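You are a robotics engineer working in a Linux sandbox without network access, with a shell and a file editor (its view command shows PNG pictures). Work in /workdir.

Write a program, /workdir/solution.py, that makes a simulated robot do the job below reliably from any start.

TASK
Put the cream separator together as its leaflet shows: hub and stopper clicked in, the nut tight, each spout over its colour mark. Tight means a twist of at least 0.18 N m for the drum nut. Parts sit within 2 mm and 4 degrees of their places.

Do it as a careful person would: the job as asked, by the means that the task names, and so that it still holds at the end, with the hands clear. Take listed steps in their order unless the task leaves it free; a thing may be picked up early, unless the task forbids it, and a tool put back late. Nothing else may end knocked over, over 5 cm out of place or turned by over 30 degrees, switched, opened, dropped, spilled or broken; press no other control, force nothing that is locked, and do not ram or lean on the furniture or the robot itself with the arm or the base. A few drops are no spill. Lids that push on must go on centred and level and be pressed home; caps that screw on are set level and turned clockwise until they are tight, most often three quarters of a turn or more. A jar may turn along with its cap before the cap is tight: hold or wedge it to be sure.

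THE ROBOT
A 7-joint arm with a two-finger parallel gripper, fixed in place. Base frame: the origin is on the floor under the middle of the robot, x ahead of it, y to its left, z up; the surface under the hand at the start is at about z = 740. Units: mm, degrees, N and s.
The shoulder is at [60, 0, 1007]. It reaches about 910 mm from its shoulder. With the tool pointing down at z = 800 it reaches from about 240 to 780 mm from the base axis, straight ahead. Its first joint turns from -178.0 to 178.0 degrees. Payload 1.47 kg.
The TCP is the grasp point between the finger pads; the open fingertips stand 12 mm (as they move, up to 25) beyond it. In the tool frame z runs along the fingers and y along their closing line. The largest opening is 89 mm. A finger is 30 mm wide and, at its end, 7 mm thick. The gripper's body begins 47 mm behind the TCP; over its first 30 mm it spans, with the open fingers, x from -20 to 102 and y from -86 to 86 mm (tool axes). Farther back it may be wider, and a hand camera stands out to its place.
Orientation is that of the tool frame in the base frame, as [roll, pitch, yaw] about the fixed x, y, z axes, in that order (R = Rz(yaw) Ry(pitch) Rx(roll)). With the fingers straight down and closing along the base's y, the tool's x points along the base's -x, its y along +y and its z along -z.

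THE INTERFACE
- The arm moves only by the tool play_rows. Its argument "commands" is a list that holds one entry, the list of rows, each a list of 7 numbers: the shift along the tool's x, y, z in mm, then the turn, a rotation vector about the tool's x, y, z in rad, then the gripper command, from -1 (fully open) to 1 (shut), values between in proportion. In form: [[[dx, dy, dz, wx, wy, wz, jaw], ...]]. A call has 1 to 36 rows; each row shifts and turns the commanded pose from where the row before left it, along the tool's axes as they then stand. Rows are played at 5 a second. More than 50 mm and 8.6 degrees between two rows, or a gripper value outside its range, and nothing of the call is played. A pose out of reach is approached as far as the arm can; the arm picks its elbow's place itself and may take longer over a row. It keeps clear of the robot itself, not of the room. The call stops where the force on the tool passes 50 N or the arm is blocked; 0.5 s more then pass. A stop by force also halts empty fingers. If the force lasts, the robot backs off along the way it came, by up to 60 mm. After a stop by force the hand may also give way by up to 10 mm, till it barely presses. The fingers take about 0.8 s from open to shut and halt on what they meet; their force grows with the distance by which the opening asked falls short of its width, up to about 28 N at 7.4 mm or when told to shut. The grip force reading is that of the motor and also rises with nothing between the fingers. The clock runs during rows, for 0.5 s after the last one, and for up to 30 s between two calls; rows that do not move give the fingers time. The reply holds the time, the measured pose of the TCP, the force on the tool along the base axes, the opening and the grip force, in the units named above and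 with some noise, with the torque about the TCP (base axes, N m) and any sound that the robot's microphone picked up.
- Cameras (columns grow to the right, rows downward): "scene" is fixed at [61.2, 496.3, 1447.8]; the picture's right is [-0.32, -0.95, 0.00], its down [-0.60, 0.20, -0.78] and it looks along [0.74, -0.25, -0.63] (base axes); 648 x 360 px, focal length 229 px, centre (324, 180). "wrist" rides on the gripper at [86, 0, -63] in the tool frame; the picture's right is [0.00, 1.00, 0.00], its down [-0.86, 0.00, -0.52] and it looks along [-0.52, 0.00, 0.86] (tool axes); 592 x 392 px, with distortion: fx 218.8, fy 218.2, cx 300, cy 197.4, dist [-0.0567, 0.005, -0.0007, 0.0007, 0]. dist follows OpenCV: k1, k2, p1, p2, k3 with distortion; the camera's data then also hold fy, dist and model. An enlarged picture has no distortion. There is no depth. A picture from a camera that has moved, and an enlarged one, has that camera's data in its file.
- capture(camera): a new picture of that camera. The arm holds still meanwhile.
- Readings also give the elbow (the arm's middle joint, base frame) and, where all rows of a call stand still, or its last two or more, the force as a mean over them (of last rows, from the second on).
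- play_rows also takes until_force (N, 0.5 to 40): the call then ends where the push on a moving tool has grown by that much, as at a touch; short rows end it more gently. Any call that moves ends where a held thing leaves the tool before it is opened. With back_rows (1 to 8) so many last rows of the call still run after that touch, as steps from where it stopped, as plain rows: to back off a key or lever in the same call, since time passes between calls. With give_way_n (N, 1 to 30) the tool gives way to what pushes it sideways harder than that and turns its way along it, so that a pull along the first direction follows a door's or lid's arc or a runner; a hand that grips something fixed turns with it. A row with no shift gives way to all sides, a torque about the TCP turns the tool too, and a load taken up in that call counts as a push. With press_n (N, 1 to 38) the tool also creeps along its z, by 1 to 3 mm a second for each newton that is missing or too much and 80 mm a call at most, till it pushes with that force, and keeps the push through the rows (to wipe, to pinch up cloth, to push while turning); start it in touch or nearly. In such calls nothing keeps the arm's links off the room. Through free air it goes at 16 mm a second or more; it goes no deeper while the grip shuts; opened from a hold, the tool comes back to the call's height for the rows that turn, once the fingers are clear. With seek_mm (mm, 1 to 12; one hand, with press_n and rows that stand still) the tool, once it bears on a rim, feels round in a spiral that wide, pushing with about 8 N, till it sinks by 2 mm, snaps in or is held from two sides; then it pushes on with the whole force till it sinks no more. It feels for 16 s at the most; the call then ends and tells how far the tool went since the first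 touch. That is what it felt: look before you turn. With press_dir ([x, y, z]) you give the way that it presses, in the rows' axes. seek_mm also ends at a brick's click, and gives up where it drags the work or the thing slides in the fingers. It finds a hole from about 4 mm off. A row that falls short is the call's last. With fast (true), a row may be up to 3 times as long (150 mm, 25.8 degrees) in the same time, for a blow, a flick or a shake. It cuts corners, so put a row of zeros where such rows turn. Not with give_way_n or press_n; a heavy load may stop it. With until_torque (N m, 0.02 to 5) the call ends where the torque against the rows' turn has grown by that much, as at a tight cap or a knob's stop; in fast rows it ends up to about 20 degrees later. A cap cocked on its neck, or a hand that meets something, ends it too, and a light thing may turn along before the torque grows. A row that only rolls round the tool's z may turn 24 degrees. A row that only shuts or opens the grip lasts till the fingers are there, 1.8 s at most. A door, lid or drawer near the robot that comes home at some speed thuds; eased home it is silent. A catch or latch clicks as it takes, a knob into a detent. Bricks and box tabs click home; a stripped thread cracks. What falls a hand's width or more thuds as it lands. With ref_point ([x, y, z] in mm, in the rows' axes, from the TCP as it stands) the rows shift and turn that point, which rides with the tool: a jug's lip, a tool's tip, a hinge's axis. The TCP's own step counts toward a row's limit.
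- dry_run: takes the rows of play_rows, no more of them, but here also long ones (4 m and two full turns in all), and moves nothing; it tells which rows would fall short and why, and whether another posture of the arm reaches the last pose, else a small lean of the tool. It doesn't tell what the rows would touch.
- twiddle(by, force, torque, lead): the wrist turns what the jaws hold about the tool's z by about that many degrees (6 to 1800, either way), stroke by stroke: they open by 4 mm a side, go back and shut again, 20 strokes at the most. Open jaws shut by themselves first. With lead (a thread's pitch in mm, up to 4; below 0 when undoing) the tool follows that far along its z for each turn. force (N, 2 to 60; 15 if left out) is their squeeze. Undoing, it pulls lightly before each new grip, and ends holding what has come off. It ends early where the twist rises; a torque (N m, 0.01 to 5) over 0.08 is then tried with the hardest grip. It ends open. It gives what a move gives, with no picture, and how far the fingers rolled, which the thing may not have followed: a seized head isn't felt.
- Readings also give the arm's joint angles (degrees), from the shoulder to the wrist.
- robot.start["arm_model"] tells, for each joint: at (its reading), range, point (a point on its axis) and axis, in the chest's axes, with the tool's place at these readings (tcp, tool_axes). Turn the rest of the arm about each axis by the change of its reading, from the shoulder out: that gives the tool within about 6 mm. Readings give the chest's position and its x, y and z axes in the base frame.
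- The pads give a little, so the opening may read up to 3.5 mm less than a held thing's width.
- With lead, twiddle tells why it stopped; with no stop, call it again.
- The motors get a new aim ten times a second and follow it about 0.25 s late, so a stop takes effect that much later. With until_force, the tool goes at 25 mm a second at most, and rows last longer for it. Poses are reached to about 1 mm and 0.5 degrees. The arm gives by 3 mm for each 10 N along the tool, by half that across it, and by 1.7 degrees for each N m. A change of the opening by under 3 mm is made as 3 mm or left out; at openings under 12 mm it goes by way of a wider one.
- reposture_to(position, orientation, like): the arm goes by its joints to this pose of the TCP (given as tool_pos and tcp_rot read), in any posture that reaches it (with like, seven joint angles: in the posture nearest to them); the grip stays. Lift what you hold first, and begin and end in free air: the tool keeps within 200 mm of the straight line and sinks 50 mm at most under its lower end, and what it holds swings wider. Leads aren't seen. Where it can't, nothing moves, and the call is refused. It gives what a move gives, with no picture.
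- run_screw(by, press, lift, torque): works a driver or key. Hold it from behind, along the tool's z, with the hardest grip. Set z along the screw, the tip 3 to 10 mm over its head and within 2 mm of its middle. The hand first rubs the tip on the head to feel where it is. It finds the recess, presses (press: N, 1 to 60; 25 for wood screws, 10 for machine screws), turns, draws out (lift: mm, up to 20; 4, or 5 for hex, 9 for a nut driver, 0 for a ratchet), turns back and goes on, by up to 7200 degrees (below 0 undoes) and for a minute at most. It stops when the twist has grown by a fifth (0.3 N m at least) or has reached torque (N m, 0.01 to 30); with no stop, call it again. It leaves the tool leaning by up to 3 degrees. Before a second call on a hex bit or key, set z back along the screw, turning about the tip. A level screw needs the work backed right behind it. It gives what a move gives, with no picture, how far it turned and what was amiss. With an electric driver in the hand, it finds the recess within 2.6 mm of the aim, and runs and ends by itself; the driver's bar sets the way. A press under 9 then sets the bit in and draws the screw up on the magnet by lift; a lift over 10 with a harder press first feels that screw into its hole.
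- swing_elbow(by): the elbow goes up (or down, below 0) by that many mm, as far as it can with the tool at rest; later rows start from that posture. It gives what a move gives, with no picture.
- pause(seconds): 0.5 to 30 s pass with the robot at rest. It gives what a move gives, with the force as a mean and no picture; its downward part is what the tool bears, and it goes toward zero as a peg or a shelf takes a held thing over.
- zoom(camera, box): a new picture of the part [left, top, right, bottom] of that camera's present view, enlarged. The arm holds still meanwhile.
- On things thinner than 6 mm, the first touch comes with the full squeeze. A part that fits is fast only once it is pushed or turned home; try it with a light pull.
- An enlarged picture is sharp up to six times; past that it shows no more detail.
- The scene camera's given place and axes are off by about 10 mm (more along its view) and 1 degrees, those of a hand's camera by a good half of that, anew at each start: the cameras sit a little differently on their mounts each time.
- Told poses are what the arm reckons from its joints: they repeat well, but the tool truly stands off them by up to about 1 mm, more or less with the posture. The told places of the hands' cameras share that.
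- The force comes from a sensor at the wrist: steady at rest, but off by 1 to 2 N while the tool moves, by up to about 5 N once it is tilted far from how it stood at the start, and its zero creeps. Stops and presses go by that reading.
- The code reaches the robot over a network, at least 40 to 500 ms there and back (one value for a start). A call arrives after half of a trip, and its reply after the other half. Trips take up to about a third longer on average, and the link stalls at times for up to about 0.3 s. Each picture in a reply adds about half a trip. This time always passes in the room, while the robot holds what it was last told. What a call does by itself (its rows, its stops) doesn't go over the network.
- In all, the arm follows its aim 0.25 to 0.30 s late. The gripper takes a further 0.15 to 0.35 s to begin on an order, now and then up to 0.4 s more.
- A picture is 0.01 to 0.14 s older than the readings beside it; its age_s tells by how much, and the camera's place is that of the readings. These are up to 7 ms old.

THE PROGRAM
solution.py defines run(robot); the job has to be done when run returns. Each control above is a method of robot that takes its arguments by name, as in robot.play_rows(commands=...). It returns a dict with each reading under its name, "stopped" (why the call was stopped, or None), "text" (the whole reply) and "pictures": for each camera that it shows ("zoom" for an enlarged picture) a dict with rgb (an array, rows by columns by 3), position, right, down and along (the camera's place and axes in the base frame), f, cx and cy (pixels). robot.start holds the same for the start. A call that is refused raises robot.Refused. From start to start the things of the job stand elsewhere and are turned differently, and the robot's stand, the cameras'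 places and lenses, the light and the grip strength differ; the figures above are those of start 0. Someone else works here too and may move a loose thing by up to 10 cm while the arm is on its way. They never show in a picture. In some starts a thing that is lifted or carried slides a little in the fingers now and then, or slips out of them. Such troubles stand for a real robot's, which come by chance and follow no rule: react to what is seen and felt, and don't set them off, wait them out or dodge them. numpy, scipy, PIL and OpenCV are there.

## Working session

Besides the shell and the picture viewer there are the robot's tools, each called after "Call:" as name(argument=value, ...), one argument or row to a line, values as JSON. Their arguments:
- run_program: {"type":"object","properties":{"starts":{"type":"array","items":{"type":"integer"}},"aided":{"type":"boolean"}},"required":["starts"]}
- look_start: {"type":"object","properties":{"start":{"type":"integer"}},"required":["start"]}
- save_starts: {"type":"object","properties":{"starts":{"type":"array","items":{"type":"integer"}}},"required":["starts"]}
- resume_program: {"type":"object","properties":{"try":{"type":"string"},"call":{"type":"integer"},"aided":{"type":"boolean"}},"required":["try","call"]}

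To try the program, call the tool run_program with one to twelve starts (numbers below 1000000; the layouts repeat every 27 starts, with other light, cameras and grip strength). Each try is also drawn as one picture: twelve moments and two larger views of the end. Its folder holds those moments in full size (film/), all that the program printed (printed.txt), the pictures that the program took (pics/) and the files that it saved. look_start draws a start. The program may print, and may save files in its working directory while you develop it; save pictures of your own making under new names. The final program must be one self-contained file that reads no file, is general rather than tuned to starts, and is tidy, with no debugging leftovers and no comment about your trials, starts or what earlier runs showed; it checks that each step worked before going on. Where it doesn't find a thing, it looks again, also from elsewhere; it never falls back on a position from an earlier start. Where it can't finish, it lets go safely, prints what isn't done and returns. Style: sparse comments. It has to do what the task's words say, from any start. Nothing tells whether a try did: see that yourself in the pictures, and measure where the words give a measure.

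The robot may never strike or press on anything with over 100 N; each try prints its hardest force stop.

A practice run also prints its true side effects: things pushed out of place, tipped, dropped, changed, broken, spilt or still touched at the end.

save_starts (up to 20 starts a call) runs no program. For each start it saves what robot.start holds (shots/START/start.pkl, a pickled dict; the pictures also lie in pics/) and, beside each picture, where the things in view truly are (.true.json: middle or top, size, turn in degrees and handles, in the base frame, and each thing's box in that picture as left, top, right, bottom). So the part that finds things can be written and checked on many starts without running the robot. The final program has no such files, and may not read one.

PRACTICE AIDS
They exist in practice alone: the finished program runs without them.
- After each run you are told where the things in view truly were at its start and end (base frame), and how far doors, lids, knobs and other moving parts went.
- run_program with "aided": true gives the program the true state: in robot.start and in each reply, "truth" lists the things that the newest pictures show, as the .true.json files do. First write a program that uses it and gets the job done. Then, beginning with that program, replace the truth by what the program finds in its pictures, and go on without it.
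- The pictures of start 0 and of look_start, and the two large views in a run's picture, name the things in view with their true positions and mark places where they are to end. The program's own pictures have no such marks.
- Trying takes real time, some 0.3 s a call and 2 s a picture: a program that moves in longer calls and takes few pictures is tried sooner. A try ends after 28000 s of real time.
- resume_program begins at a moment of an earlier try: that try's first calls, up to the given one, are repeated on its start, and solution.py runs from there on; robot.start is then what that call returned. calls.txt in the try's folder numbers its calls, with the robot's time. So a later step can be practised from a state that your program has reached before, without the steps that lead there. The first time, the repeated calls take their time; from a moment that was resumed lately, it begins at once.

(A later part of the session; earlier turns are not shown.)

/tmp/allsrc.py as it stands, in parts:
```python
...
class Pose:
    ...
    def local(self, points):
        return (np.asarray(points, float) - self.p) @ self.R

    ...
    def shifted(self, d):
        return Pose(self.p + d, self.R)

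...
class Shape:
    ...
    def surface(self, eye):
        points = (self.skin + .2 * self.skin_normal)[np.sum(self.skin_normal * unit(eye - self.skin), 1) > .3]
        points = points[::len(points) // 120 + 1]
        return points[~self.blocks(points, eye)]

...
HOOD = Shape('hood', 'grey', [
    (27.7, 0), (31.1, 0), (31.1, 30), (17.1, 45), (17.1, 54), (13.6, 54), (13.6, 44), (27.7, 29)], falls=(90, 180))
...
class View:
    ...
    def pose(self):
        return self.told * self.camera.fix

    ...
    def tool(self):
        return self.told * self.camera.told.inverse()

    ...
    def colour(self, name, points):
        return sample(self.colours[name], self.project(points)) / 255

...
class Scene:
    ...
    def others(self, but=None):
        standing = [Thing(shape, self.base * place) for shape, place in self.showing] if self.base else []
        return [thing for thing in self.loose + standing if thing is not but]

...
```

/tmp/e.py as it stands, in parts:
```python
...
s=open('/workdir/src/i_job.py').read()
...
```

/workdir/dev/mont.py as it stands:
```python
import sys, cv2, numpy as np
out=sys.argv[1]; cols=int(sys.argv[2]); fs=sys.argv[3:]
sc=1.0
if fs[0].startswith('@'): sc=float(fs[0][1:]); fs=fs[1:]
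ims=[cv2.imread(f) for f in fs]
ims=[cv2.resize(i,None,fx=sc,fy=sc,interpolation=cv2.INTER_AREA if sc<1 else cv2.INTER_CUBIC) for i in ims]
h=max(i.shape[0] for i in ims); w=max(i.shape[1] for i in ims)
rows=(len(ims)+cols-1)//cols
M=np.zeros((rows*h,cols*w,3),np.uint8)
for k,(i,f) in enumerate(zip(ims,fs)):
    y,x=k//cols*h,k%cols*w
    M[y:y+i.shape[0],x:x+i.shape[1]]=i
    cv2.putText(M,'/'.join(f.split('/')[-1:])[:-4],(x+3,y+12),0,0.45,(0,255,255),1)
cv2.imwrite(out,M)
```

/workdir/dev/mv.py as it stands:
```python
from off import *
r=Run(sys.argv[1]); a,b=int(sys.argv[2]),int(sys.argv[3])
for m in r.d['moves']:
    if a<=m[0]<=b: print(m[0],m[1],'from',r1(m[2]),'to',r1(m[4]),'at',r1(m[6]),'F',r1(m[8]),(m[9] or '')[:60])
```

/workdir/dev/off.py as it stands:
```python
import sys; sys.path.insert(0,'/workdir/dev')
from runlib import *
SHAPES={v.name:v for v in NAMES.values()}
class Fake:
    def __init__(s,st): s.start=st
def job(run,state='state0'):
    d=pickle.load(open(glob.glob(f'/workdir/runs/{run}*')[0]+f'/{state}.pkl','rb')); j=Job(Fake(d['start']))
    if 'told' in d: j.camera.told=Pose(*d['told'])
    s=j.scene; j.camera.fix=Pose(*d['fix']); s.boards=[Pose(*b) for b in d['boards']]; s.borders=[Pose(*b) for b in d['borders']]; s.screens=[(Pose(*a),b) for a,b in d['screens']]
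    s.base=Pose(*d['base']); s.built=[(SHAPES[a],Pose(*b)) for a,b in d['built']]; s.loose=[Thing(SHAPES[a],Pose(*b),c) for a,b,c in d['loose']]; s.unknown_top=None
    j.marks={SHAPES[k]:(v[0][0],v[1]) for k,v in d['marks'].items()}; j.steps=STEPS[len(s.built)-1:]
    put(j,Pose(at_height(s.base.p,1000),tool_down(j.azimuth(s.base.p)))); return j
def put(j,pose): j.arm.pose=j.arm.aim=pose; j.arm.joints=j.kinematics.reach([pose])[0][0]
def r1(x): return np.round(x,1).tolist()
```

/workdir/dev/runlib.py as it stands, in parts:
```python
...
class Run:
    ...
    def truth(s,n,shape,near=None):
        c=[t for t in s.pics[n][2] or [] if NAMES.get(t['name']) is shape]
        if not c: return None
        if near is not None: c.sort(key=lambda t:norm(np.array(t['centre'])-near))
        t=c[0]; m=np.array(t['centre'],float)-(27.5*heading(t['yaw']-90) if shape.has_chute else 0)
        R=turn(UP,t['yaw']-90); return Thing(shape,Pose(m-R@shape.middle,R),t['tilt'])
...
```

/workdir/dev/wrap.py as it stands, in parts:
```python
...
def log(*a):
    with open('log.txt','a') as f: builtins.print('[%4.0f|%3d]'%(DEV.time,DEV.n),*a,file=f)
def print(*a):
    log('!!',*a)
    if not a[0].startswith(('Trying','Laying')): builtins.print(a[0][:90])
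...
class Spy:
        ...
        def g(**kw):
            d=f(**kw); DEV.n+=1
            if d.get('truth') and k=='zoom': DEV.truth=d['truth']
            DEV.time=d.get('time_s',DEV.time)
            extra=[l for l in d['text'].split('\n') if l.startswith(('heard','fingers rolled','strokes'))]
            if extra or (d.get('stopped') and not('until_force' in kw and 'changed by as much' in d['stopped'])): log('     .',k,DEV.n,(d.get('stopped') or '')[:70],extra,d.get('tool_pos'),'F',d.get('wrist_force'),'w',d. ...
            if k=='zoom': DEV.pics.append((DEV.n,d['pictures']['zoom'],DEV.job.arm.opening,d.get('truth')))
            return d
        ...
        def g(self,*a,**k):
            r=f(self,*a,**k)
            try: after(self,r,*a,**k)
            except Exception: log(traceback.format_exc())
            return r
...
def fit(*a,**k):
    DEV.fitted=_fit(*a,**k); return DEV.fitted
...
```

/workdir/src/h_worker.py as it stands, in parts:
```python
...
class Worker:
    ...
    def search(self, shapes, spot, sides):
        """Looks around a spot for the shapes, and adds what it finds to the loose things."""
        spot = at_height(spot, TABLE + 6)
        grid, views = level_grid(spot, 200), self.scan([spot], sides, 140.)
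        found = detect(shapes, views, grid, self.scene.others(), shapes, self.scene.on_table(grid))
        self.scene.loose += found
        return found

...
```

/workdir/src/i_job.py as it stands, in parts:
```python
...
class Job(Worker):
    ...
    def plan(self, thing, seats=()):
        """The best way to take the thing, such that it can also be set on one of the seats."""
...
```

```bash
cd /workdir; dev/lg 061_start10 295 400 | cut -c1-190; echo; dev/lg 061_start16 60 200 | cut -c1-170
```

```text
[296] touch 143.0 +2.0
[297] == MOUNTED long necked disc 119 call 297
[297] plan hood cost 0.9 w 62 lean 4 tool tilt 4 [670.6,256.7,777.6]
[301] confirm hood moved 0.4 0.85 err [1.1,-1.7,-0.8] tilt 0.3/0
[305] gripped w 61.2 reach 15 short 0.3
[308] held 0.44 shift [-9.2,-0.0,0.8] turn 15.6 err [-3.0,6.5,17.6] tilt 15.9/0
[308] tower True 0.30 [491.0,13.3,738.5] err [1.0,-1.7,-1.4] tilt 0.0/0
[310] held 0.28 shift [2.5,0.4,-4.3] turn 5.4 err [-1.8,-3.3,21.8] tilt 5.5/16
[310] tower True 0.38 [490.8,13.6,738.5] err [0.8,-1.4,-1.4] tilt 0.0/0
[312] held 0.29 shift [0.6,0.3,-0.5] turn 2.6 err [-1.8,-1.5,22.6] tilt 2.5/11
[312] tower True 0.34 [490.7,13.6,738.5] err [0.7,-1.4,-1.4] tilt 0.0/0
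[314] held 0.28 shift [0.0,-0.0,0.3] turn 3.9 err [-1.3,-2.8,21.9] tilt 4.0/14
[314] tower True 0.35 [490.4,13.7,738.5] err [0.4,-1.3,-1.4] tilt 0.0/0
[316] held 0.45 shift [3.3,-0.0,-5.1] turn 5.0 err [0.6,-6.9,25.5] tilt 4.8/15
[316] tower True 0.34 [490.4,13.9,738.5] err [0.4,-1.1,-1.4] tilt 0.0/0
[318] held 0.27 shift [8.6,-0.2,-12.3] turn 13.6 err [9.1,-13.1,35.9] tilt 13.6/11
[318] tower True 0.36 [490.4,13.6,738.5] err [0.4,-1.4,-1.4] tilt 0.0/0
[320] held 0.47 shift [1.0,0.1,-0.8] turn 4.3 err [5.7,-6.4,39.2] tilt 4.3/3
[320] tower True 0.36 [490.4,13.4,738.5] err [0.4,-1.6,-1.4] tilt 0.0/0
[335] lowered False [[0.7,-1.6,46.1],[0.8,-0.7,46.2],[0.3,-0.1,47.0],[-0.5,-0.6,46.9],[1.3,0.7,46.9]] F [3.2,-2.1,-2.7] w 60.8
[338] held 0.45 shift [0.3,-0.0,2.6] turn 0.8 err [4.0,-4.1,37.1] tilt 0.9/2
[338] tower True 0.43 [490.6,13.4,738.5] err [0.6,-1.6,-1.4] tilt 0.0/0
[359] lowered False [[1.1,-1.1,42.8],[2.2,-1.8,39.4],[-0.0,0.5,44.4],[-0.1,-1.5,43.8],[1.5,0.7,43.5],[1.7,-0.9,40.9],[-0.1,-1.6,43.4]] F [1.
[362] held 0.46 shift [-0.5,-0.2,1.8] turn 2.8 err [3.4,-3.1,34.6] tilt 2.9/2
[362] tower True 0.42 [490.6,13.1,738.5] err [0.6,-1.9,-1.4] tilt 0.0/0
[364] held 0.46 shift [-0.1,-0.1,-0.5] turn 1.6 err [1.5,-4.0,35.3] tilt 1.4/3
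[364] tower True 0.39 [490.7,13.2,738.5] err [0.7,-1.8,-1.4] tilt 0.0/0
[385] lowered False [[1.3,-0.4,37.6],[2.4,-1.4,37.6],[-0.2,0.6,42.5],[-0.1,-2.3,37.6],[0.4,1.7,43.3],[2.3,1.6,45.7],[-1.4,-1.2,41.6]] F [1.1
[388] held 0.45 shift [-0.2,-0.0,0.1] turn 0.1 err [1.9,-4.4,34.4] tilt 0.3/2
[388] !! Stopped: there is no room to lay down the hood. Not done: hood,nut,skim milk spout,cream spout,float chamber,float,milk bowl,stoppe
[389] held 0.46 shift [0.1,-0.0,-0.0] turn 0.2 err [2.0,-4.5,34.2] tilt 0.4/2
[389] !! Setting it down where it is: there is no room to lay down the hood.
[393] end,real 1801 s

[74] tower True 0.20 [439.1,-35.5,739.2] err [-0.9,-0.5,-0.7] tilt 0.0/0
[74] survey; boards [([432.7,257.9],-85.0),([448.8,-310.9],-92.1)] screens [[18.9,268.6],[-8.8,280.0],[330.9,14.5]]
[74] milk bowl [600.6,-245.7,782.4] 0.72 err [-1.4,-0.7,-0.6] tilt 0.7/0
[74] cream spout [349.4,-359.7,771.0] 0.79 err [-1.3,-0.6,-0.0] tilt 0.0/0 yaw -1.0
[74] skim milk spout [358.0,-207.8,771.0] 0.78 err [-1.3,0.1,-0.0] tilt 0.0/0 yaw -1.0
[74] float chamber [588.9,357.2,765.1] 0.75 err [-1.1,-0.8,0.1] tilt 10.9/11
[74] stopper [445.6,-405.4,759.6] 0.74 no truth
[74] float [610.4,-469.4,754.8] 0.80 err [-1.6,-0.4,-1.2] tilt 20.8/23
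[74] long necked disc [276.4,237.9,762.0] 0.75 err [-0.6,-0.1,-0.0] tilt 0.0/0
[74] hood [557.2,206.8,777.0] 0.64 err [-0.8,-0.2,-0.0] tilt 0.0/0
[74] cone disc [454.6,389.3,759.0] 0.63 err [-0.4,-0.7,-0.0] tilt 0.0/0
[74] hub [567.9,118.1,764.8] 0.51 err [-1.1,-0.9,-0.2] tilt 100.1/100
[74] gasket [326.3,205.2,760.0] 0.59 err [-0.7,-0.8,-0.0] tilt 0.0/0
[74] cone disc [468.3,110.5,759.0] 0.59 err [-0.7,-0.5,-0.0] tilt 0.0/0
[74] cone disc [467.7,310.0,759.0] 0.54 err [-0.3,-1.0,-0.0] tilt 0.0/0
[74] cone disc [354.7,302.1,759.0] 0.50 err [-1.3,-0.9,0.0] tilt 0.0/0
[74] cone disc [371.4,424.9,759.4] 0.45 err [-0.6,0.9,1.4] tilt 14.1/22
[74] nut [302.9,75.1,755.2] 0.43 err [-1.1,-2.9,0.2] tilt 25.6/37
[74] plan hub cost 5.3 w 18 lean 72 tool tilt 28 [556.9,129.3,782.8]
[78] confirm hub moved 0.4 0.55 err [-0.9,-0.9,-0.6] tilt 100.3/100
[82] gripped w 17.6 reach 9 short 0.0
[85] held 0.71 shift [-0.2,-0.1,-0.2] turn 1.4 err [-1.6,-1.1,-0.3] tilt 1.1/0
[85] tower True 0.65 [438.8,-35.2,739.2] err [-1.2,-0.2,-0.7] tilt 0.0/0
[87] held 0.74 shift [-0.3,0.1,0.2] turn 0.1 err [-1.4,-0.4,-0.0] tilt 0.1/1
[87] tower True 0.76 [438.9,-35.3,739.2] err [-1.1,-0.3,-0.7] tilt 0.0/0
[89] lowered True [[-0.3,0.1,1.5]] F [-0.3,0.0,0.7] w 17.6
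[92] tower True 0.80 [438.6,-35.4,739.2] err [-1.4,-0.4,-0.7] tilt 0.0/0
[92] inspect True 0.70 [0.1,1.2,0.0] err [-1.2,0.7,-1.8] tilt 0.0/0 views 1
[98] touch 164.0 +2.3
[112] . play_rows 112 ['heard: snap'] [440.2,-35.2,928.3] F [-6.4,0.7,19.0] w 0.0
[114] == MOUNTED hub 84 call 114
[114] plan gasket cost 7.2 w 8.8 lean 0 tool tilt 0 [345.2,224.1,782.8]
[117] confirm gasket moved 1.0 0.90 err [-0.3,-0.7,-1.0] tilt 0.1/0
[121] gripped w 8.8 reach 3 short 1.3
[124] held 0.74 shift [-1.0,-0.0,0.6] turn 0.4 err [-1.0,-2.1,-1.2] tilt 28.4/28
[124] tower True 0.61 [439.0,-35.9,739.2] err [-1.0,-0.9,-0.7] tilt 0.0/0
[126] held 0.76 shift [-0.2,-0.0,0.1] turn 0.4 err [-1.3,-2.3,-1.1] tilt 28.0/28
[126] tower True 0.61 [439.1,-35.9,739.2] err [-0.9,-0.9,-0.7] tilt 0.0/0
[129] lowered True [[1.2,0.1,-0.3]] F [-0.3,-0.6,0.1] w 8.8
[134] tower True 0.69 [439.1,-35.6,739.2] err [-0.9,-0.6,-0.7] tilt 0.0/0
[134] centred True
[134] == MOUNTED gasket 92 call 134
[134] plan cone disc cost 5.4 w 50 lean 12 tool tilt 12 [459.7,112.8,775.2]
[138] confirm cone disc moved 0.3 0.91 err [-0.5,-0.6,-0.0] tilt 0.0/0
[144] !! Trying again: the fingers did not get round the cone disc.
[149] search ['cone disc'] [('cone disc',[470.1,108.2,759.0],'0.59','err [-0.9,-0.8,0.0] tilt 0.0/0')]
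[149] plan cone disc cost 6.3 w 50 lean 12 tool tilt 12 [463.8,114.5,775.2]
[152] confirm cone disc moved 0.4 0.95 err [-0.6,-0.9,-0.0] tilt 0.0/0
[156] gripped w 48.4 reach 2 short 0.5
[159] held 0.81 shift [-0.6,-0.0,0.3] turn 0.1 err [-1.2,-0.7,-0.2] tilt 0.1/0
[159] tower True 0.59 [438.9,-35.4,739.2] err [-1.1,-0.4,-0.7] tilt 0.0/0
[161] held 0.79 shift [-0.1,0.1,0.2] turn 0.4 err [-1.6,0.0,-0.7] tilt 0.4/0
[161] tower True 0.61 [439.0,-35.4,739.2] err [-1.0,-0.4,-0.7] tilt 0.0/0
[164] lowered True [[-0.1,0.1,4.0]] F [0.3,0.0,0.0] w 48.4
[172] touch 112.0 +0.6
[173] == MOUNTED cone disc 94 call 173
[173] plan cone disc cost 5.5 w 50 lean 8 tool tilt 8 [459.2,305.1,774.4]
[176] confirm cone disc moved 0.8 0.81 err [-0.7,-0.5,-0.0] tilt 0.0/0
[180] gripped w 49.6 reach 2 short 0.1
[183] held 0.79 shift [-0.9,0.1,0.8] turn 0.4 err [-0.9,-0.4,-0.2] tilt 0.5/0
[183] tower True 0.63 [438.9,-35.5,739.2] err [-1.1,-0.5,-0.7] tilt 0.0/0
[185] held 0.79 shift [0.0,-0.0,0.1] turn 0.2 err [-1.7,-0.4,-1.0] tilt 0.1/0
[185] tower True 0.65 [439.0,-35.3,739.2] err [-1.0,-0.3,-0.7] tilt 0.0/0
[187] lowered True [[0.5,-0.4,31.0]] F [-0.7,0.4,0.2] w 49.6
[195] touch 117.0 +1.3
[196] == MOUNTED cone disc 99 call 196
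[196] plan cone disc cost 5.4 w 50 lean 8 tool tilt 8 [346.2,297.2,774.4]
[199] confirm cone disc moved 0.8 0.84 err [-0.5,-0.5,-0.0] tilt 0.0/0
```

```bash
cd /workdir; dev/lg 061_start16 200 340 | cut -c1-200; python3 dev/mont.py /tmp/m.png 3 @0.6 runs/061_start10/o301*.jpg runs/061_start10/o308*.jpg runs/061_start10/o310*.jpg runs/061_start10/o314*.jpg runs/061_start10/o320*.jpg runs/061_start10/o364*.jpg
```

```text
[205] !! Trying again: the fingers did not get round the cone disc.
[210] search ['cone disc'] [('cone disc',[358.6,300.8,759.0],'0.52','err [-0.4,-1.2,-0.0] tilt 0.0/0')]
[210] plan cone disc cost 6.2 w 50 lean 8 tool tilt 8 [348.8,300.8,774.4]
[213] confirm cone disc moved 0.3 0.80 err [-0.4,-0.9,-0.0] tilt 0.0/0
[217] gripped w 48.4 reach 2 short 0.6
[218] . play_rows 218 stopped in row 6: the held thing left the tool; the commanded pose is [] [350.8,301.8,791.1] F [-1.1,-1.3,7.3] w 25.2
[221] held 0.64 shift [-4.4,0.0,18.8] turn 3.8 err [0.5,-3.0,-3.2] tilt 4.0/1
[221] tower True 0.57 [439.0,-35.6,739.2] err [-1.0,-0.6,-0.7] tilt 0.0/0
[223] held 0.78 shift [-0.5,0.0,0.6] turn 4.5 err [0.7,-3.0,-3.5] tilt 4.2/3
[223] tower True 0.57 [438.9,-35.4,739.2] err [-1.1,-0.4,-0.7] tilt 0.0/0
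[225] held 0.78 shift [-0.1,0.0,0.1] turn 0.1 err [0.9,-2.5,-4.2] tilt 0.3/1
[225] tower True 0.59 [438.9,-35.3,739.2] err [-1.1,-0.3,-0.7] tilt 0.0/0
[231] . play_rows 231 stopped in row 1: the held thing left the tool; the commanded pose is [] [433.2,-24.6,936.9] F [0.0,-0.1,-0.1] w 0.0
[233] !! Trying again: the cone disc slipped out of the fingers.
[238] touch 122.0 +44.1
[242] touch 122.0 +43.7
[246] touch 122.0 +43.6
[251] tower True 0.63 [439.2,-35.5,739.2] err [-0.8,-0.5,-0.7] tilt 0.0/0
[254] tower True 0.64 [439.0,-35.5,739.2] err [-1.0,-0.5,-0.7] tilt 0.0/0
[256] tower True 0.53 [439.4,-35.4,739.2] err [-0.6,-0.4,-0.7] tilt 0.0/0
[256] inspect False 0.57 [-0.3,0.7,-4.9] err [-0.0,-0.2,-1.6] tilt 3.0/0 views 2
[256] !! Trying again: the cone disc does not sit right.
[256] plan cone disc cost 10.0 w 50 lean 12 tool tilt 9 [439.1,-35.6,861.6]
[260] confirm cone disc moved 4.7 0.61 err [0.6,0.1,-2.3] tilt 7.5/0
[260] plan cone disc cost 10.8 w 50 lean 8 tool tilt 16 [432.2,-36.9,863.3]
[263] confirm cone disc moved 1.7 0.68 err [0.3,0.0,-1.4] tilt 4.3/0
[267] gripped w 48.4 reach 2 short 0.6
[270] held 0.46 shift [-1.7,0.3,-0.5] turn 9.1 err [-2.5,-1.5,-0.5] tilt 9.0/5
[270] tower True 0.58 [439.2,-35.7,739.2] err [-0.8,-0.7,-0.7] tilt 0.0/0
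[272] held 0.46 shift [1.3,-0.0,0.0] turn 4.3 err [-1.5,-0.5,-0.3] tilt 4.0/4
[272] tower True 0.56 [439.0,-35.4,739.2] err [-1.0,-0.4,-0.7] tilt 0.0/0
[274] held 0.48 shift [-1.5,0.0,0.3] turn 4.0 err [-2.0,-0.7,-0.6] tilt 4.2/0
[274] tower True 0.57 [439.3,-35.3,739.2] err [-0.7,-0.3,-0.7] tilt 0.0/0
[276] held 0.45 shift [0.1,0.0,-0.2] turn 0.2 err [-2.1,-0.9,0.2] tilt 0.0/4
[276] tower True 0.59 [439.1,-35.3,739.2] err [-0.9,-0.3,-0.7] tilt 0.0/0
[284] lowered True [[-0.2,0.4,45.9],[1.0,0.8,46.9],[-0.7,-0.2,26.0]] F [-0.4,-0.1,0.9] w 48.4
[292] touch 122.0 -4.4
[294] tower True 0.47 [439.1,-35.5,739.2] err [-0.9,-0.5,-0.7] tilt 0.0/0
[297] tower True 0.66 [439.1,-35.6,739.2] err [-0.9,-0.6,-0.7] tilt 0.0/0
[299] tower True 0.49 [439.3,-35.5,739.2] err [-0.7,-0.5,-0.7] tilt 0.0/0
[299] inspect False 0.78 [-0.7,-0.2,-6.1] err [0.1,-0.0,2.0] tilt 9.9/0 views 2
[299] !! Trying again: the cone disc does not sit right.
[299] plan cone disc cost 10.6 w 50 lean 8 tool tilt 18 [434.1,-38.7,862.9]
[303] confirm cone disc moved 4.8 0.80 err [-1.6,-1.1,-1.1] tilt 0.4/0
[303] plan cone disc cost 8.0 w 50 lean 12 tool tilt 12 [438.9,-35.8,862.1]
[305] confirm cone disc moved 0.7 0.80 err [-2.1,-1.2,-1.5] tilt 0.4/0
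[309] gripped w 46.4 reach 4 short 4.7
[310] . play_rows 310 stopped in row 7: the held thing left the tool; the commanded pose is [] [439.2,-35.3,885.7] F [1.2,0.8,-0.7] w 22.8
[312] held 0.22 shift [5.9,0.4,8.9] turn 9.8 err [1.9,0.1,4.8] tilt 9.9/2
[312] tower True 0.46 [439.3,-35.6,739.2] err [-0.7,-0.6,-0.7] tilt 0.0/0
[314] held 0.70 shift [-1.8,-0.2,6.0] turn 9.5 err [-0.8,-1.3,-1.0] tilt 9.7/10
[314] tower True 0.47 [439.3,-35.7,739.2] err [-0.7,-0.7,-0.7] tilt 0.0/0
[315] . play_rows 315 stopped in row 6: the held thing left the tool; the commanded pose is [] [440.5,-33.7,983.0] F [-0.4,-0.1,-0.2] w 0.0
[315] !! Trying again: the cone disc slipped out of the fingers.
[316] . play_rows 316 ['heard: thud'] [440.4,-33.6,982.7] F [-0.3,0.0,-0.2] w 22.0
[321] touch 122.0 -3.3
[323] tower True 0.63 [439.3,-35.6,739.2] err [-0.7,-0.6,-0.7] tilt 0.0/0
[326] tower True 0.72 [439.0,-35.7,739.2] err [-1.0,-0.7,-0.7] tilt 0.0/0
[328] tower True 0.67 [439.5,-35.6,739.2] err [-0.5,-0.6,-0.7] tilt 0.0/0
[328] inspect False 0.67 [-0.9,-2.3,-5.2] err [-1.4,0.4,2.7] tilt 14.6/0 views 2
[328] !! Trying again: the cone disc does not sit right.
[328] plan cone disc cost 11.0 w 50 lean 12 tool tilt 3 [438.7,-36.5,859.6]
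[332] confirm cone disc moved 7.3 0.80 err [-1.3,1.5,-4.5] tilt 17.3/0
[332] plan cone disc None
[332] plan cone disc None
[333] !! Trying again: there is no room for the hand.
[333] plan cone disc None
[333] plan cone disc None
[334] !! Trying again: there is no room for the hand.
[334] plan cone disc None
[334] plan cone disc None
[335] !! Trying again: there is no room for the hand.
[335] plan cone disc None
[335] plan cone disc None
[336] !! Trying again: there is no room for the hand.
[336] plan cone disc None
[336] plan cone disc None
[337] !! Trying again: there is no room for the hand.
[337] plan cone disc None
[337] plan cone disc None
[338] !! Trying again: there is no room for the hand.
[338] !! Stopped: the cone disc could not be put on. Not done: cone disc,cone disc,cone disc,long necked disc,hood,nut,skim milk spout,cream
[339] . play_rows 339 ['heard: pop'] [439.2,-33.6,975.4] F [-0.2,0.0,-1.8] w 16.0
[339] end,real 1368 s
```

View /tmp/m.png

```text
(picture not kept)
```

```bash
cd /workdir; cat > /tmp/t.py <<'E'
from off import *
R=Run('061_start10'); j=job('061_start10','state297'); s=j.scene; s.loose=[t for t in s.loose if t.shape is not HOOD]
for n in (308,310,320):
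    v=R[n]; t=R.truth(n,HOOD); po=t.pose.shifted(np.array([.8,-1.4,-1.4]))
    p,share=fit([(HOOD,Pose())],po,[v],2.5,(6,.4,6,8,.02),s.others(),v.tool.R)
    tint=v.tint(HOOD,p,s.others())
    print(n,'tilt',t.score,'share %.2f'%share,'tint %.2f'%tint.mean(),r1(p.p-po.p),'%.1f'%p.tilt, {c:round(float(v.colour(c,p(HOOD.surface(p.local(v.pose.p)))).mean()),2) for c in ('grey','warm','red','green')})
E
./py /tmp/t.py; ls runs/061_start16/o2[2-9]*.jpg | tr '\n' ' '; ./py dev/mv.py 061_start16 224 247 | cut -c1-200;  python3 dev/mont.py /tmp/m.png 3 @0.6 runs/061_start16/o{221,225,251,254}_tower.jpg runs/061_start16/o256_insp*.jpg runs/061_start16/o263*.jpg
```

```text
308 tilt 0 share 0.71 tint 0.57 [-0.4, 0.2, 0.1] 0.4 {'grey': 0.57, 'warm': 0.39, 'red': 0.02, 'green': 0.0}
310 tilt 16 share 0.33 tint 0.59 [-2.0, 4.4, -0.3] 5.0 {'grey': 0.59, 'warm': 0.31, 'red': 0.09, 'green': 0.0}
320 tilt 3 share 0.76 tint 0.63 [0.6, -0.9, -0.2] 3.0 {'grey': 0.63, 'warm': 0.2, 'red': 0.12, 'green': 0.0}
runs/061_start16/o221_tower.jpg runs/061_start16/o223_tower.jpg runs/061_start16/o225_tower.jpg runs/061_start16/o251_tower.jpg runs/061_start16/o254_tower.jpg runs/061_start16/o256_inspect_cone_disc.jpg runs/061_start16/o256_tower.jpg runs/061_start16/o260_see_cone_disc.jpg runs/061_start16/o263_see_cone_disc.jpg runs/061_start16/o270_tower.jpg runs/061_start16/o272_tower.jpg runs/061_start16/o274_tower.jpg runs/061_start16/o276_tower.jpg runs/061_start16/o294_tower.jpg runs/061_start16/o297_tower.jpg runs/061_start16/o299_inspect_cone_disc.jpg runs/061_start16/o299_tower.jpg 224 feel from [432.7, -24.9, 958.9] to [433.3, -26.1, 960.3] at [433.0, -26.4, 959.9] F [0.5, -0.7, -0.3] 
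226 move from [433.0, -26.4, 959.9] to [433.3, -26.0, 960.1] at [432.9, -26.2, 959.9] F [0.1, -0.2, -0.3] 
227 feel from [432.9, -26.2, 959.9] to [433.3, -26.0, 890.9] at [434.1, -26.7, 931.5] F [-0.1, -0.7, 0.4] stopped in row 17: the force on the tool changed by as much 
228 move from [434.1, -26.7, 931.5] to [434.1, -26.7, 936.0] at [432.9, -26.0, 935.7] F [0.1, -0.4, -1.1] 
229 move from [432.9, -26.0, 935.7] to [432.8, -25.1, 935.9] at [432.6, -24.6, 936.0] F [0.2, -0.3, -0.7] 
230 feel from [432.6, -24.6, 936.0] to [432.8, -25.1, 890.9] at [432.4, -24.7, 932.6] F [0.0, 0.0, 0.9] stopped in row 4: the force on the tool changed by as much a
231 move from [432.4, -24.7, 932.6] to [432.4, -24.7, 937.1] at [432.5, -24.8, 936.9] F [0.0, -0.1, -0.1] stopped in row 1: the held thing left the tool; the commande
232 move from [432.5, -24.8, 936.9] to [433.9, -27.0, 936.9] at [434.1, -26.6, 936.7] F [0.4, -0.1, -0.3] 
233 feel from [434.1, -26.6, 936.7] to [433.9, -27.0, 890.9] at [433.9, -27.3, 935.8] F [-0.2, -0.6, 0.2] stopped in row 3: the force on the tool changed by as much a
235 move from [433.9, -27.3, 935.7] to [436.1, -31.5, 946.4] at [436.3, -30.8, 946.5] F [0.2, 0.0, -0.3] 
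236 feel from [436.3, -30.8, 946.5] to [438.9, -35.3, 957.2] at [439.4, -35.2, 957.3] F [-0.1, -0.3, -0.3] 
237 move from [439.4, -35.2, 957.3] to [438.9, -35.3, 942.2] at [438.6, -35.8, 941.9] F [-0.2, -0.1, -0.5] 
238 feel from [438.6, -35.8, 941.9] to [438.9, -35.3, 891.2] at [439.2, -35.2, 930.3] F [-0.3, 0.1, 1.4] stopped in row 6: the force on the tool changed by as much a
239 feel from [439.2, -35.2, 930.3] to [439.2, -35.2, 924.3] at [439.6, -35.3, 930.2] F [-0.4, -0.1, 1.9] stopped in row 4: the force on the tool changed by as much a
240 move from [439.6, -35.3, 930.2] to [439.6, -35.3, 942.2] at [439.2, -35.2, 942.6] F [-0.1, -0.4, 0.0] 
241 move from [439.2, -35.2, 942.6] to [438.9, -35.3, 942.2] at [438.3, -34.7, 942.3] F [-0.2, -0.1, 0.0] 
242 feel from [438.3, -34.7, 942.3] to [438.9, -35.3, 891.2] at [438.3, -35.7, 929.9] F [0.2, -0.3, 0.5] stopped in row 7: the force on the tool changed by as much a
243 feel from [438.3, -35.7, 929.9] to [438.3, -35.7, 923.9] at [438.7, -35.7, 929.8] F [-0.1, -0.5, 0.9] stopped in row 4: the force on the tool changed by as much a
244 move from [438.7, -35.7, 929.8] to [438.7, -35.7, 941.8] at [438.1, -35.9, 941.7] F [0.2, -0.2, -0.1] 
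245 move from [438.1, -35.9, 941.7] to [438.9, -35.3, 942.2] at [438.3, -34.7, 942.2] F [0.2, -0.1, -0.3] 
246 feel from [438.3, -34.7, 942.2] to [438.9, -35.3, 891.2] at [438.9, -35.0, 929.8] F [-0.1, 0.0, 0.8] stopped in row 6: the force on the tool changed by as much a
247 feel from [438.9, -35.0, 929.8] to [438.9, -35.0, 923.8] at [439.0, -35.1, 929.7] F [-0.4, 0.0, 0.7] stopped in row 4: the force on the tool changed by as much a
```

View /tmp/m.png

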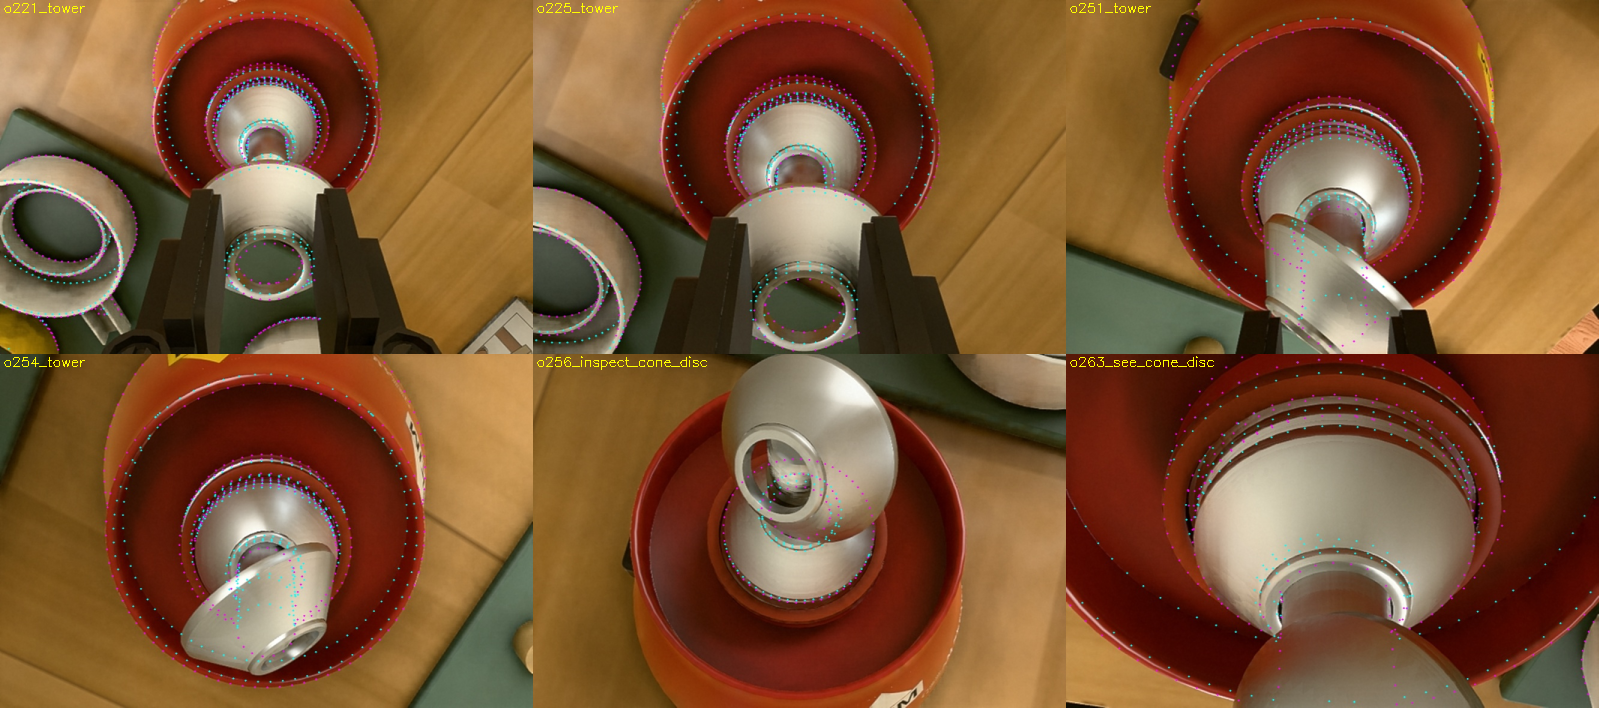

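```bash
cd /workdir; cat > dev/gs.py <<'E'
import glob,re,sys,collections
rows=[]
for pat in sys.argv[1:]:
  for f in sorted(glob.glob('/workdir/runs/%s*/log.txt'%pat)):
    L=open(f).read().split('\n'); plan=None; conf=''
    for i,l in enumerate(L):
        m=re.search(r'plan (.*) cost (\S+) w (\S+) lean (\d+) tool tilt (\d+) \[(.*?)\]',l)
        if m: plan=m
        if 'confirm' in l: conf=l
        if plan and ('gripped' in l or 'did not get round' in l):
            nxt=' '.join(L[i+1:i+3]); g=re.search(r'gripped w (\S+) reach (\S+) short (\S+)',l)
            t=re.search(r'tilt \S+/(\d+)',conf)
            rows.append((plan[1],plan[3],int(plan[4]),int(plan[5]),'flat' if t and int(t[1])<2 else 'tilted', 'MISS' if not g else 'SLIP' if 'left the tool' in nxt or 'slipped' in nxt else 'ok',g and g[1],g and g[2],f.split('/')[3]))
c=collections.defaultdict(list)
for r in rows:
    if 'disc' in r[0]: c[r[1],r[4],r[2],r[7]].append(r[5]+':'+str(r[6]))
    elif r[5]!='ok': print(r)
for k in sorted(c,key=str): print(k,len(c[k]),dict(collections.Counter(c[k])))
print([(r[8][-7:],r[2],r[4],r[5]) for r in rows if 'disc' in r[0] and r[5]!='ok'])
E
./py dev/gs.py 055 061; ./py dev/mv.py 061_start16 138 144 | cut -c1-170; ./py dev/mv.py 061_start16 199 219 | cut -c1-170;  N=12 W=150 dev/sm 061_start{5,7,8,11,15,6,10}
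```

```text
('hub', '18', 84, 24, 'tilted', 'MISS', None, None, '055_start18')
('hub', '18', 84, 24, 'tilted', 'MISS', None, None, '061_start15')
('nut', '34', 24, 8, 'tilted', 'SLIP', '34.1', '7', '061_start7')
('milk bowl', '21.6', 0, 1, 'flat', 'SLIP', '22.1', '9', '061_start8')
('24.6', 'flat', 0, '3.5') 7 {'ok:23.2': 1, 'ok:24.4': 1, 'ok:24.8': 3, 'ok:23.4': 1, 'ok:25.2': 1}
('24.6', 'tilted', 8, None) 1 {'MISS:None': 1}
('50', 'flat', 0, '2') 20 {'ok:49.2': 2, 'ok:50.0': 6, 'ok:48.9': 1, 'ok:49.6': 4, 'ok:49.3': 1, 'ok:49.1': 1, 'ok:49.9': 1, 'ok:48.4': 4}
('50', 'flat', 0, '6') 7 {'ok:48.4': 2, 'ok:49.2': 1, 'ok:48.7': 1, 'ok:48.8': 1, 'ok:49.7': 2}
('50', 'flat', 12, '2') 1 {'ok:48.4': 1}
('50', 'flat', 12, '4') 1 {'SLIP:46.4': 1}
('50', 'flat', 12, None) 1 {'MISS:None': 1}
('50', 'flat', 4, '2') 6 {'ok:49.5': 3, 'ok:49.9': 1, 'ok:50.0': 1, 'ok:49.6': 1}
('50', 'flat', 4, '6') 11 {'ok:49.2': 2, 'ok:48.4': 1, 'ok:50.0': 3, 'ok:49.9': 1, 'ok:48.7': 1, 'ok:49.6': 2, 'ok:48.8': 1}
('50', 'flat', 8, '2') 3 {'ok:49.6': 1, 'SLIP:48.4': 1, 'ok:48.4': 1}
('50', 'flat', 8, '4') 1 {'ok:48.6': 1}
('50', 'flat', 8, '6') 2 {'ok:49.9': 1, 'ok:48.4': 1}
('50', 'flat', 8, None) 2 {'MISS:None': 2}
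('50', 'tilted', 0, '6') 2 {'ok:49.5': 1, 'ok:49.2': 1}
('50', 'tilted', 12, '4') 4 {'SLIP:48.5': 1, 'ok:50.0': 3}
('50', 'tilted', 12, '6') 7 {'ok:48.4': 1, 'ok:48.9': 1, 'ok:48.8': 2, 'ok:48.6': 1, 'ok:48.7': 1, 'ok:50.0': 1}
('50', 'tilted', 24, '4') 2 {'ok:49.7': 1, 'ok:49.1': 1}
('50', 'tilted', 32, '4') 1 {'ok:49.2': 1}
('50', 'tilted', 4, '4') 1 {'ok:48.4': 1}
('50', 'tilted', 8, '4') 1 {'ok:48.8': 1}
('50', 'tilted', 8, '6') 2 {'ok:48.5': 1, 'ok:49.9': 1}
[('start10', 12, 'tilted', 'SLIP'), ('start15', 8, 'flat', 'MISS'), ('start16', 12, 'flat', 'MISS'), ('start16', 8, 'flat', 'MISS'), ('start16', 8, 'flat', 'SLIP'), ('start16', 12, 'flat', 'SLIP'), ('_start5', 8, 'tilted', 'MISS')]
139 feel from [470.8, 109.8, 828.9] to [461.3, 112.3, 782.1] at [462.0, 112.2, 782.0] F [0.2, -0.1, -0.4] 
140 move from [462.0, 112.2, 782.0] to [461.3, 112.3, 782.1] at [462.0, 112.2, 782.2] F [0.1, -0.3, 0.0] 
141 feel from [462.0, 112.2, 782.2] to [459.4, 112.8, 772.4] at [459.2, 112.8, 773.8] F [0.5, -0.1, 0.2] stopped in row 9: the force on the tool changed by as much a
144 move from [466.0, 110.4, 786.5] to [477.1, 107.5, 840.3] at [471.7, 108.5, 828.5] F [-0.1, -0.5, 0.1] 
200 feel from [352.7, 301.4, 828.0] to [347.8, 298.0, 781.4] at [347.9, 298.3, 779.7] F [-0.3, 0.0, 0.4] 
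201 move from [347.9, 298.3, 779.7] to [347.8, 298.0, 781.4] at [348.2, 298.2, 781.2] F [-0.3, 0.0, 0.2] 
202 feel from [348.2, 298.2, 781.2] to [346.6, 297.3, 771.6] at [347.2, 297.3, 773.3] F [0.1, -0.5, 0.5] stopped in row 9: the force on the tool changed by as much a
205 move from [350.8, 300.8, 785.0] to [357.4, 304.6, 839.4] at [354.9, 301.8, 827.8] F [-0.4, -0.4, 0.2] 
207 move from [355.1, 301.5, 827.7] to [349.1, 305.5, 951.0] at [349.2, 304.9, 951.2] F [0.1, -0.3, -0.2] 
209 move from [349.2, 304.9, 951.2] to [413.4, 201.0, 911.0] at [414.0, 201.2, 910.4] F [-0.1, -0.2, -0.2] 
212 move from [413.9, 201.4, 910.5] to [356.4, 300.8, 828.9] at [356.4, 300.8, 828.6] F [-0.1, 0.1, 0.2] 
214 feel from [356.4, 300.8, 828.6] to [349.7, 301.1, 781.4] at [349.3, 300.6, 780.9] F [-0.2, -0.4, 0.1] 
215 move from [349.3, 300.6, 780.9] to [349.7, 301.1, 781.4] at [349.5, 300.8, 781.2] F [-0.3, -0.5, 0.2] 
216 feel from [349.5, 300.8, 781.2] to [348.4, 301.1, 771.6] at [348.8, 300.8, 773.1] F [-0.1, -0.3, 0.1] stopped in row 9: the force on the tool changed by as much a
219 move from [350.1, 301.6, 791.1] to [434.5, -27.5, 965.2] at [433.9, -27.8, 962.1] F [-0.3, -0.5, 0.0] 
## 061_start5 mounted 16
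[267] !! Trying again: the fingers did not get round the long necked disc.
[272] search ['long necked disc'] [('long necked disc',[-4.9,465.4,757.2],'0.78','err [1.1,-0.6,0.2] tilt 12.7/13')]
[390] tower False 0.23 [295.7,390.3,739.3] err [0.7,-1.7,-0.6] tilt 0.0/0
[397] tower False 0.22 [296.2,391.1,739.3] err [1.2,-0.9,-0.6] tilt 0.0/0
[399] tower False 0.23 [296.2,391.1,739.3] err [1.2,-0.9,-0.6] tilt 0.0/0
[517] tower False 0.00 [295.3,389.7,739.3] err [0.3,-2.3,-0.6] tilt 0.0/0
[567] lowered False [[0.3,-0.1,11.2],[-1.3,1.6,9.8],[1.7,-1.6,11.2],[0.5,1.6,9.7],[-0.7,-1.2,11.2]] F [-0.1,0.3,0.1] w 22.0
[656] !! The cream separator is put together.
[657] end,real 2301 s
## 061_start7 mounted 16
[86] tower False 0.11 [313.9,419.4,738.9] err [-0.1,0.4,-1.0] tilt 0.0/0
[92] tower False 0.00 [314.2,419.0,738.9] err [0.2,0.0,-1.0] tilt 0.0/0
[94] tower False 0.00 [314.2,419.0,738.9] err [0.2,0.0,-1.0] tilt 0.0/0
[330] . play_rows 330 stopped in row 6: the held thing left the tool; the commanded pose is [] [201.9,425.8,899.5] F [-0.3,0.2,-0.1] w 0.0
[330] !! Trying again: the nut slipped out of the fingers.
[335] search ['nut'] [('nut',[185.4,431.0,750.1],'0.63','err [1.4,0.0,-0.9] tilt 20.1/20')]
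[505] tower False 0.00 [314.2,418.7,738.9] err [0.2,-0.3,-1.0] tilt 0.0/0
[606] !! The cream separator is put together.
[607] end,real 2194 s
## 061_start8 mounted 16
[90] tower False 0.00 [442.0,322.7,739.3] err [0.0,0.7,-0.6] tilt 0.0/0
[386] tower False 0.22 [441.6,322.7,739.3] err [-0.4,0.7,-0.6] tilt 0.0/0
[393] tower False 0.25 [442.1,322.9,739.3] err [0.1,0.9,-0.6] tilt 0.0/0
[502] . play_rows 502 stopped in row 9: the held thing left the tool; the commanded pose is [] [714.0,280.3,828.7] F [0.2,-0.1,-0.6] w 0.0
[502] !! Trying again: the milk bowl slipped out of the fingers.
[507] search ['milk bowl'] [('milk bowl',[723.1,288.4,782.6],'0.68','err [0.1,0.4,-0.4] tilt 0.4/0')]
[519] tower False 0.00 [442.3,322.9,739.3] err [0.3,0.9,-0.6] tilt 0.0/0
[521] tower False 0.00 [442.3,322.9,739.3] err [0.3,0.9,-0.6] tilt 0.0/0
[526] tower False 0.00 [442.3,322.9,739.3] err [0.3,0.9,-0.6] tilt 0.0/0
[544] plan stopper None
[558] laid [592.4,84.1,832.8] tool tilt 1
[630] !! The cream separator is put together.
## 061_start11 mounted 16
[75] plan hub None
[75] plan hub None
[75] !! Trying again: there is no way to take the hub.
[79] search ['hub'] []
[83] search ['hub'] []
[129] tower False 0.00 [458.6,60.4,739.1] err [0.6,-0.6,-0.8] tilt 0.0/0
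[135] tower False 0.00 [458.2,60.6,739.1] err [0.2,-0.4,-0.8] tilt 0.0/0
[137] tower False 0.00 [458.2,60.6,739.1] err [0.2,-0.4,-0.8] tilt 0.0/0
[170] plan cone disc None
[194] laid [599.2,191.1,839.2] tool tilt 33
[595] tower False 0.00 [458.4,60.2,739.1] err [0.4,-0.8,-0.8] tilt 0.0/0
[739] !! The cream separator is put together.
## 061_start15 mounted 16
[89] laid [398.1,490.7,831.2] tool tilt 6
[103] !! Trying again: the fingers did not get round the hub.
[108] search ['hub'] [('hub',[411.3,503.9,764.1],'0.32','err [-3.7,2.9,4.1] tilt 107.1/108')]
[123] tower False 0.00 [405.2,357.0,739.2] err [-1.8,0.0,-0.7] tilt 0.0/0
[129] tower False 0.00 [405.3,357.0,739.2] err [-1.7,0.0,-0.7] tilt 0.0/0
[190] pinched [-0.0,-3.8,0.0]
[299] !! Trying again: the fingers did not get round the cone disc.
[304] search ['cone disc'] [('cone disc',[25.6,619.3,755.9],'0.60','err [-1.4,0.3,-0.1] tilt 17.6/17')]
[499] confirm FAILED 0.07 err [-8.6,53.0,2.0] tilt 13.1/0
[499] !! Trying again: the float chamber is not where it was.
[504] search ['float chamber'] [('float chamber',[225.5,635.8,766.0],'0.88','err [-1.5,-1.2,-0.0] tilt 0.0/0')]
[582] tower False 0.00 [405.3,357.1,739.2] err [-1.7,0.1,-0.7] tilt 0.0/0
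## 061_start6 mounted 16
[87] tower False 0.00 [590.4,65.4,738.9] err [0.4,0.4,-1.0] tilt 0.0/0
[496] tower False 0.12 [590.7,65.0,738.9] err [0.7,-0.0,-1.0] tilt 0.0/0
[498] tower False 0.00 [590.7,65.0,738.9] err [0.7,-0.0,-1.0] tilt 0.0/0
[500] tower False 0.00 [590.7,65.0,738.9] err [0.7,-0.0,-1.0] tilt 0.0/0
[505] tower False 0.00 [590.7,65.0,738.9] err [0.7,-0.0,-1.0] tilt 0.0/0
[578] !! The cream separator is put together.
[579] end,real 2326 s
## 061_start10 mounted 8
[114] . play_rows 114 stopped in row 1: the force on the tool passed its limit at 50 N (the ['heard: snap'] [493.1,14.7,928.7] F [-1.0,-0.2,1.3] w 0.0
[335] lowered False [[0.7,-1.6,46.1],[0.8,-0.7,46.2],[0.3,-0.1,47.0],[-0.5,-0.6,46.9],[1.3,0.7,46.9]] F [3.2,-2.1,-2.7] w 60.8
[359] lowered False [[1.1,-1.1,42.8],[2.2,-1.8,39.4],[-0.0,0.5,44.4],[-0.1,-1.5,43.8],[1.5,0.7,43.5],[1.7,-0.9,40.9],[-0.1,-1.6,43.4]] F [1.4,0.5,-1.5
[385] lowered False [[1.3,-0.4,37.6],[2.4,-1.4,37.6],[-0.2,0.6,42.5],[-0.1,-2.3,37.6],[0.4,1.7,43.3],[2.3,1.6,45.7],[-1.4,-1.2,41.6]] F [1.1,-1.1,-1.8
[388] !! Stopped: there is no room to lay down the hood. Not done: hood,nut,skim milk spout,cream spout,float chamber,float,milk bowl,stopper.
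[389] !! Setting it down where it is: there is no room to lay down the hood.
[393] end,real 1801 s
```

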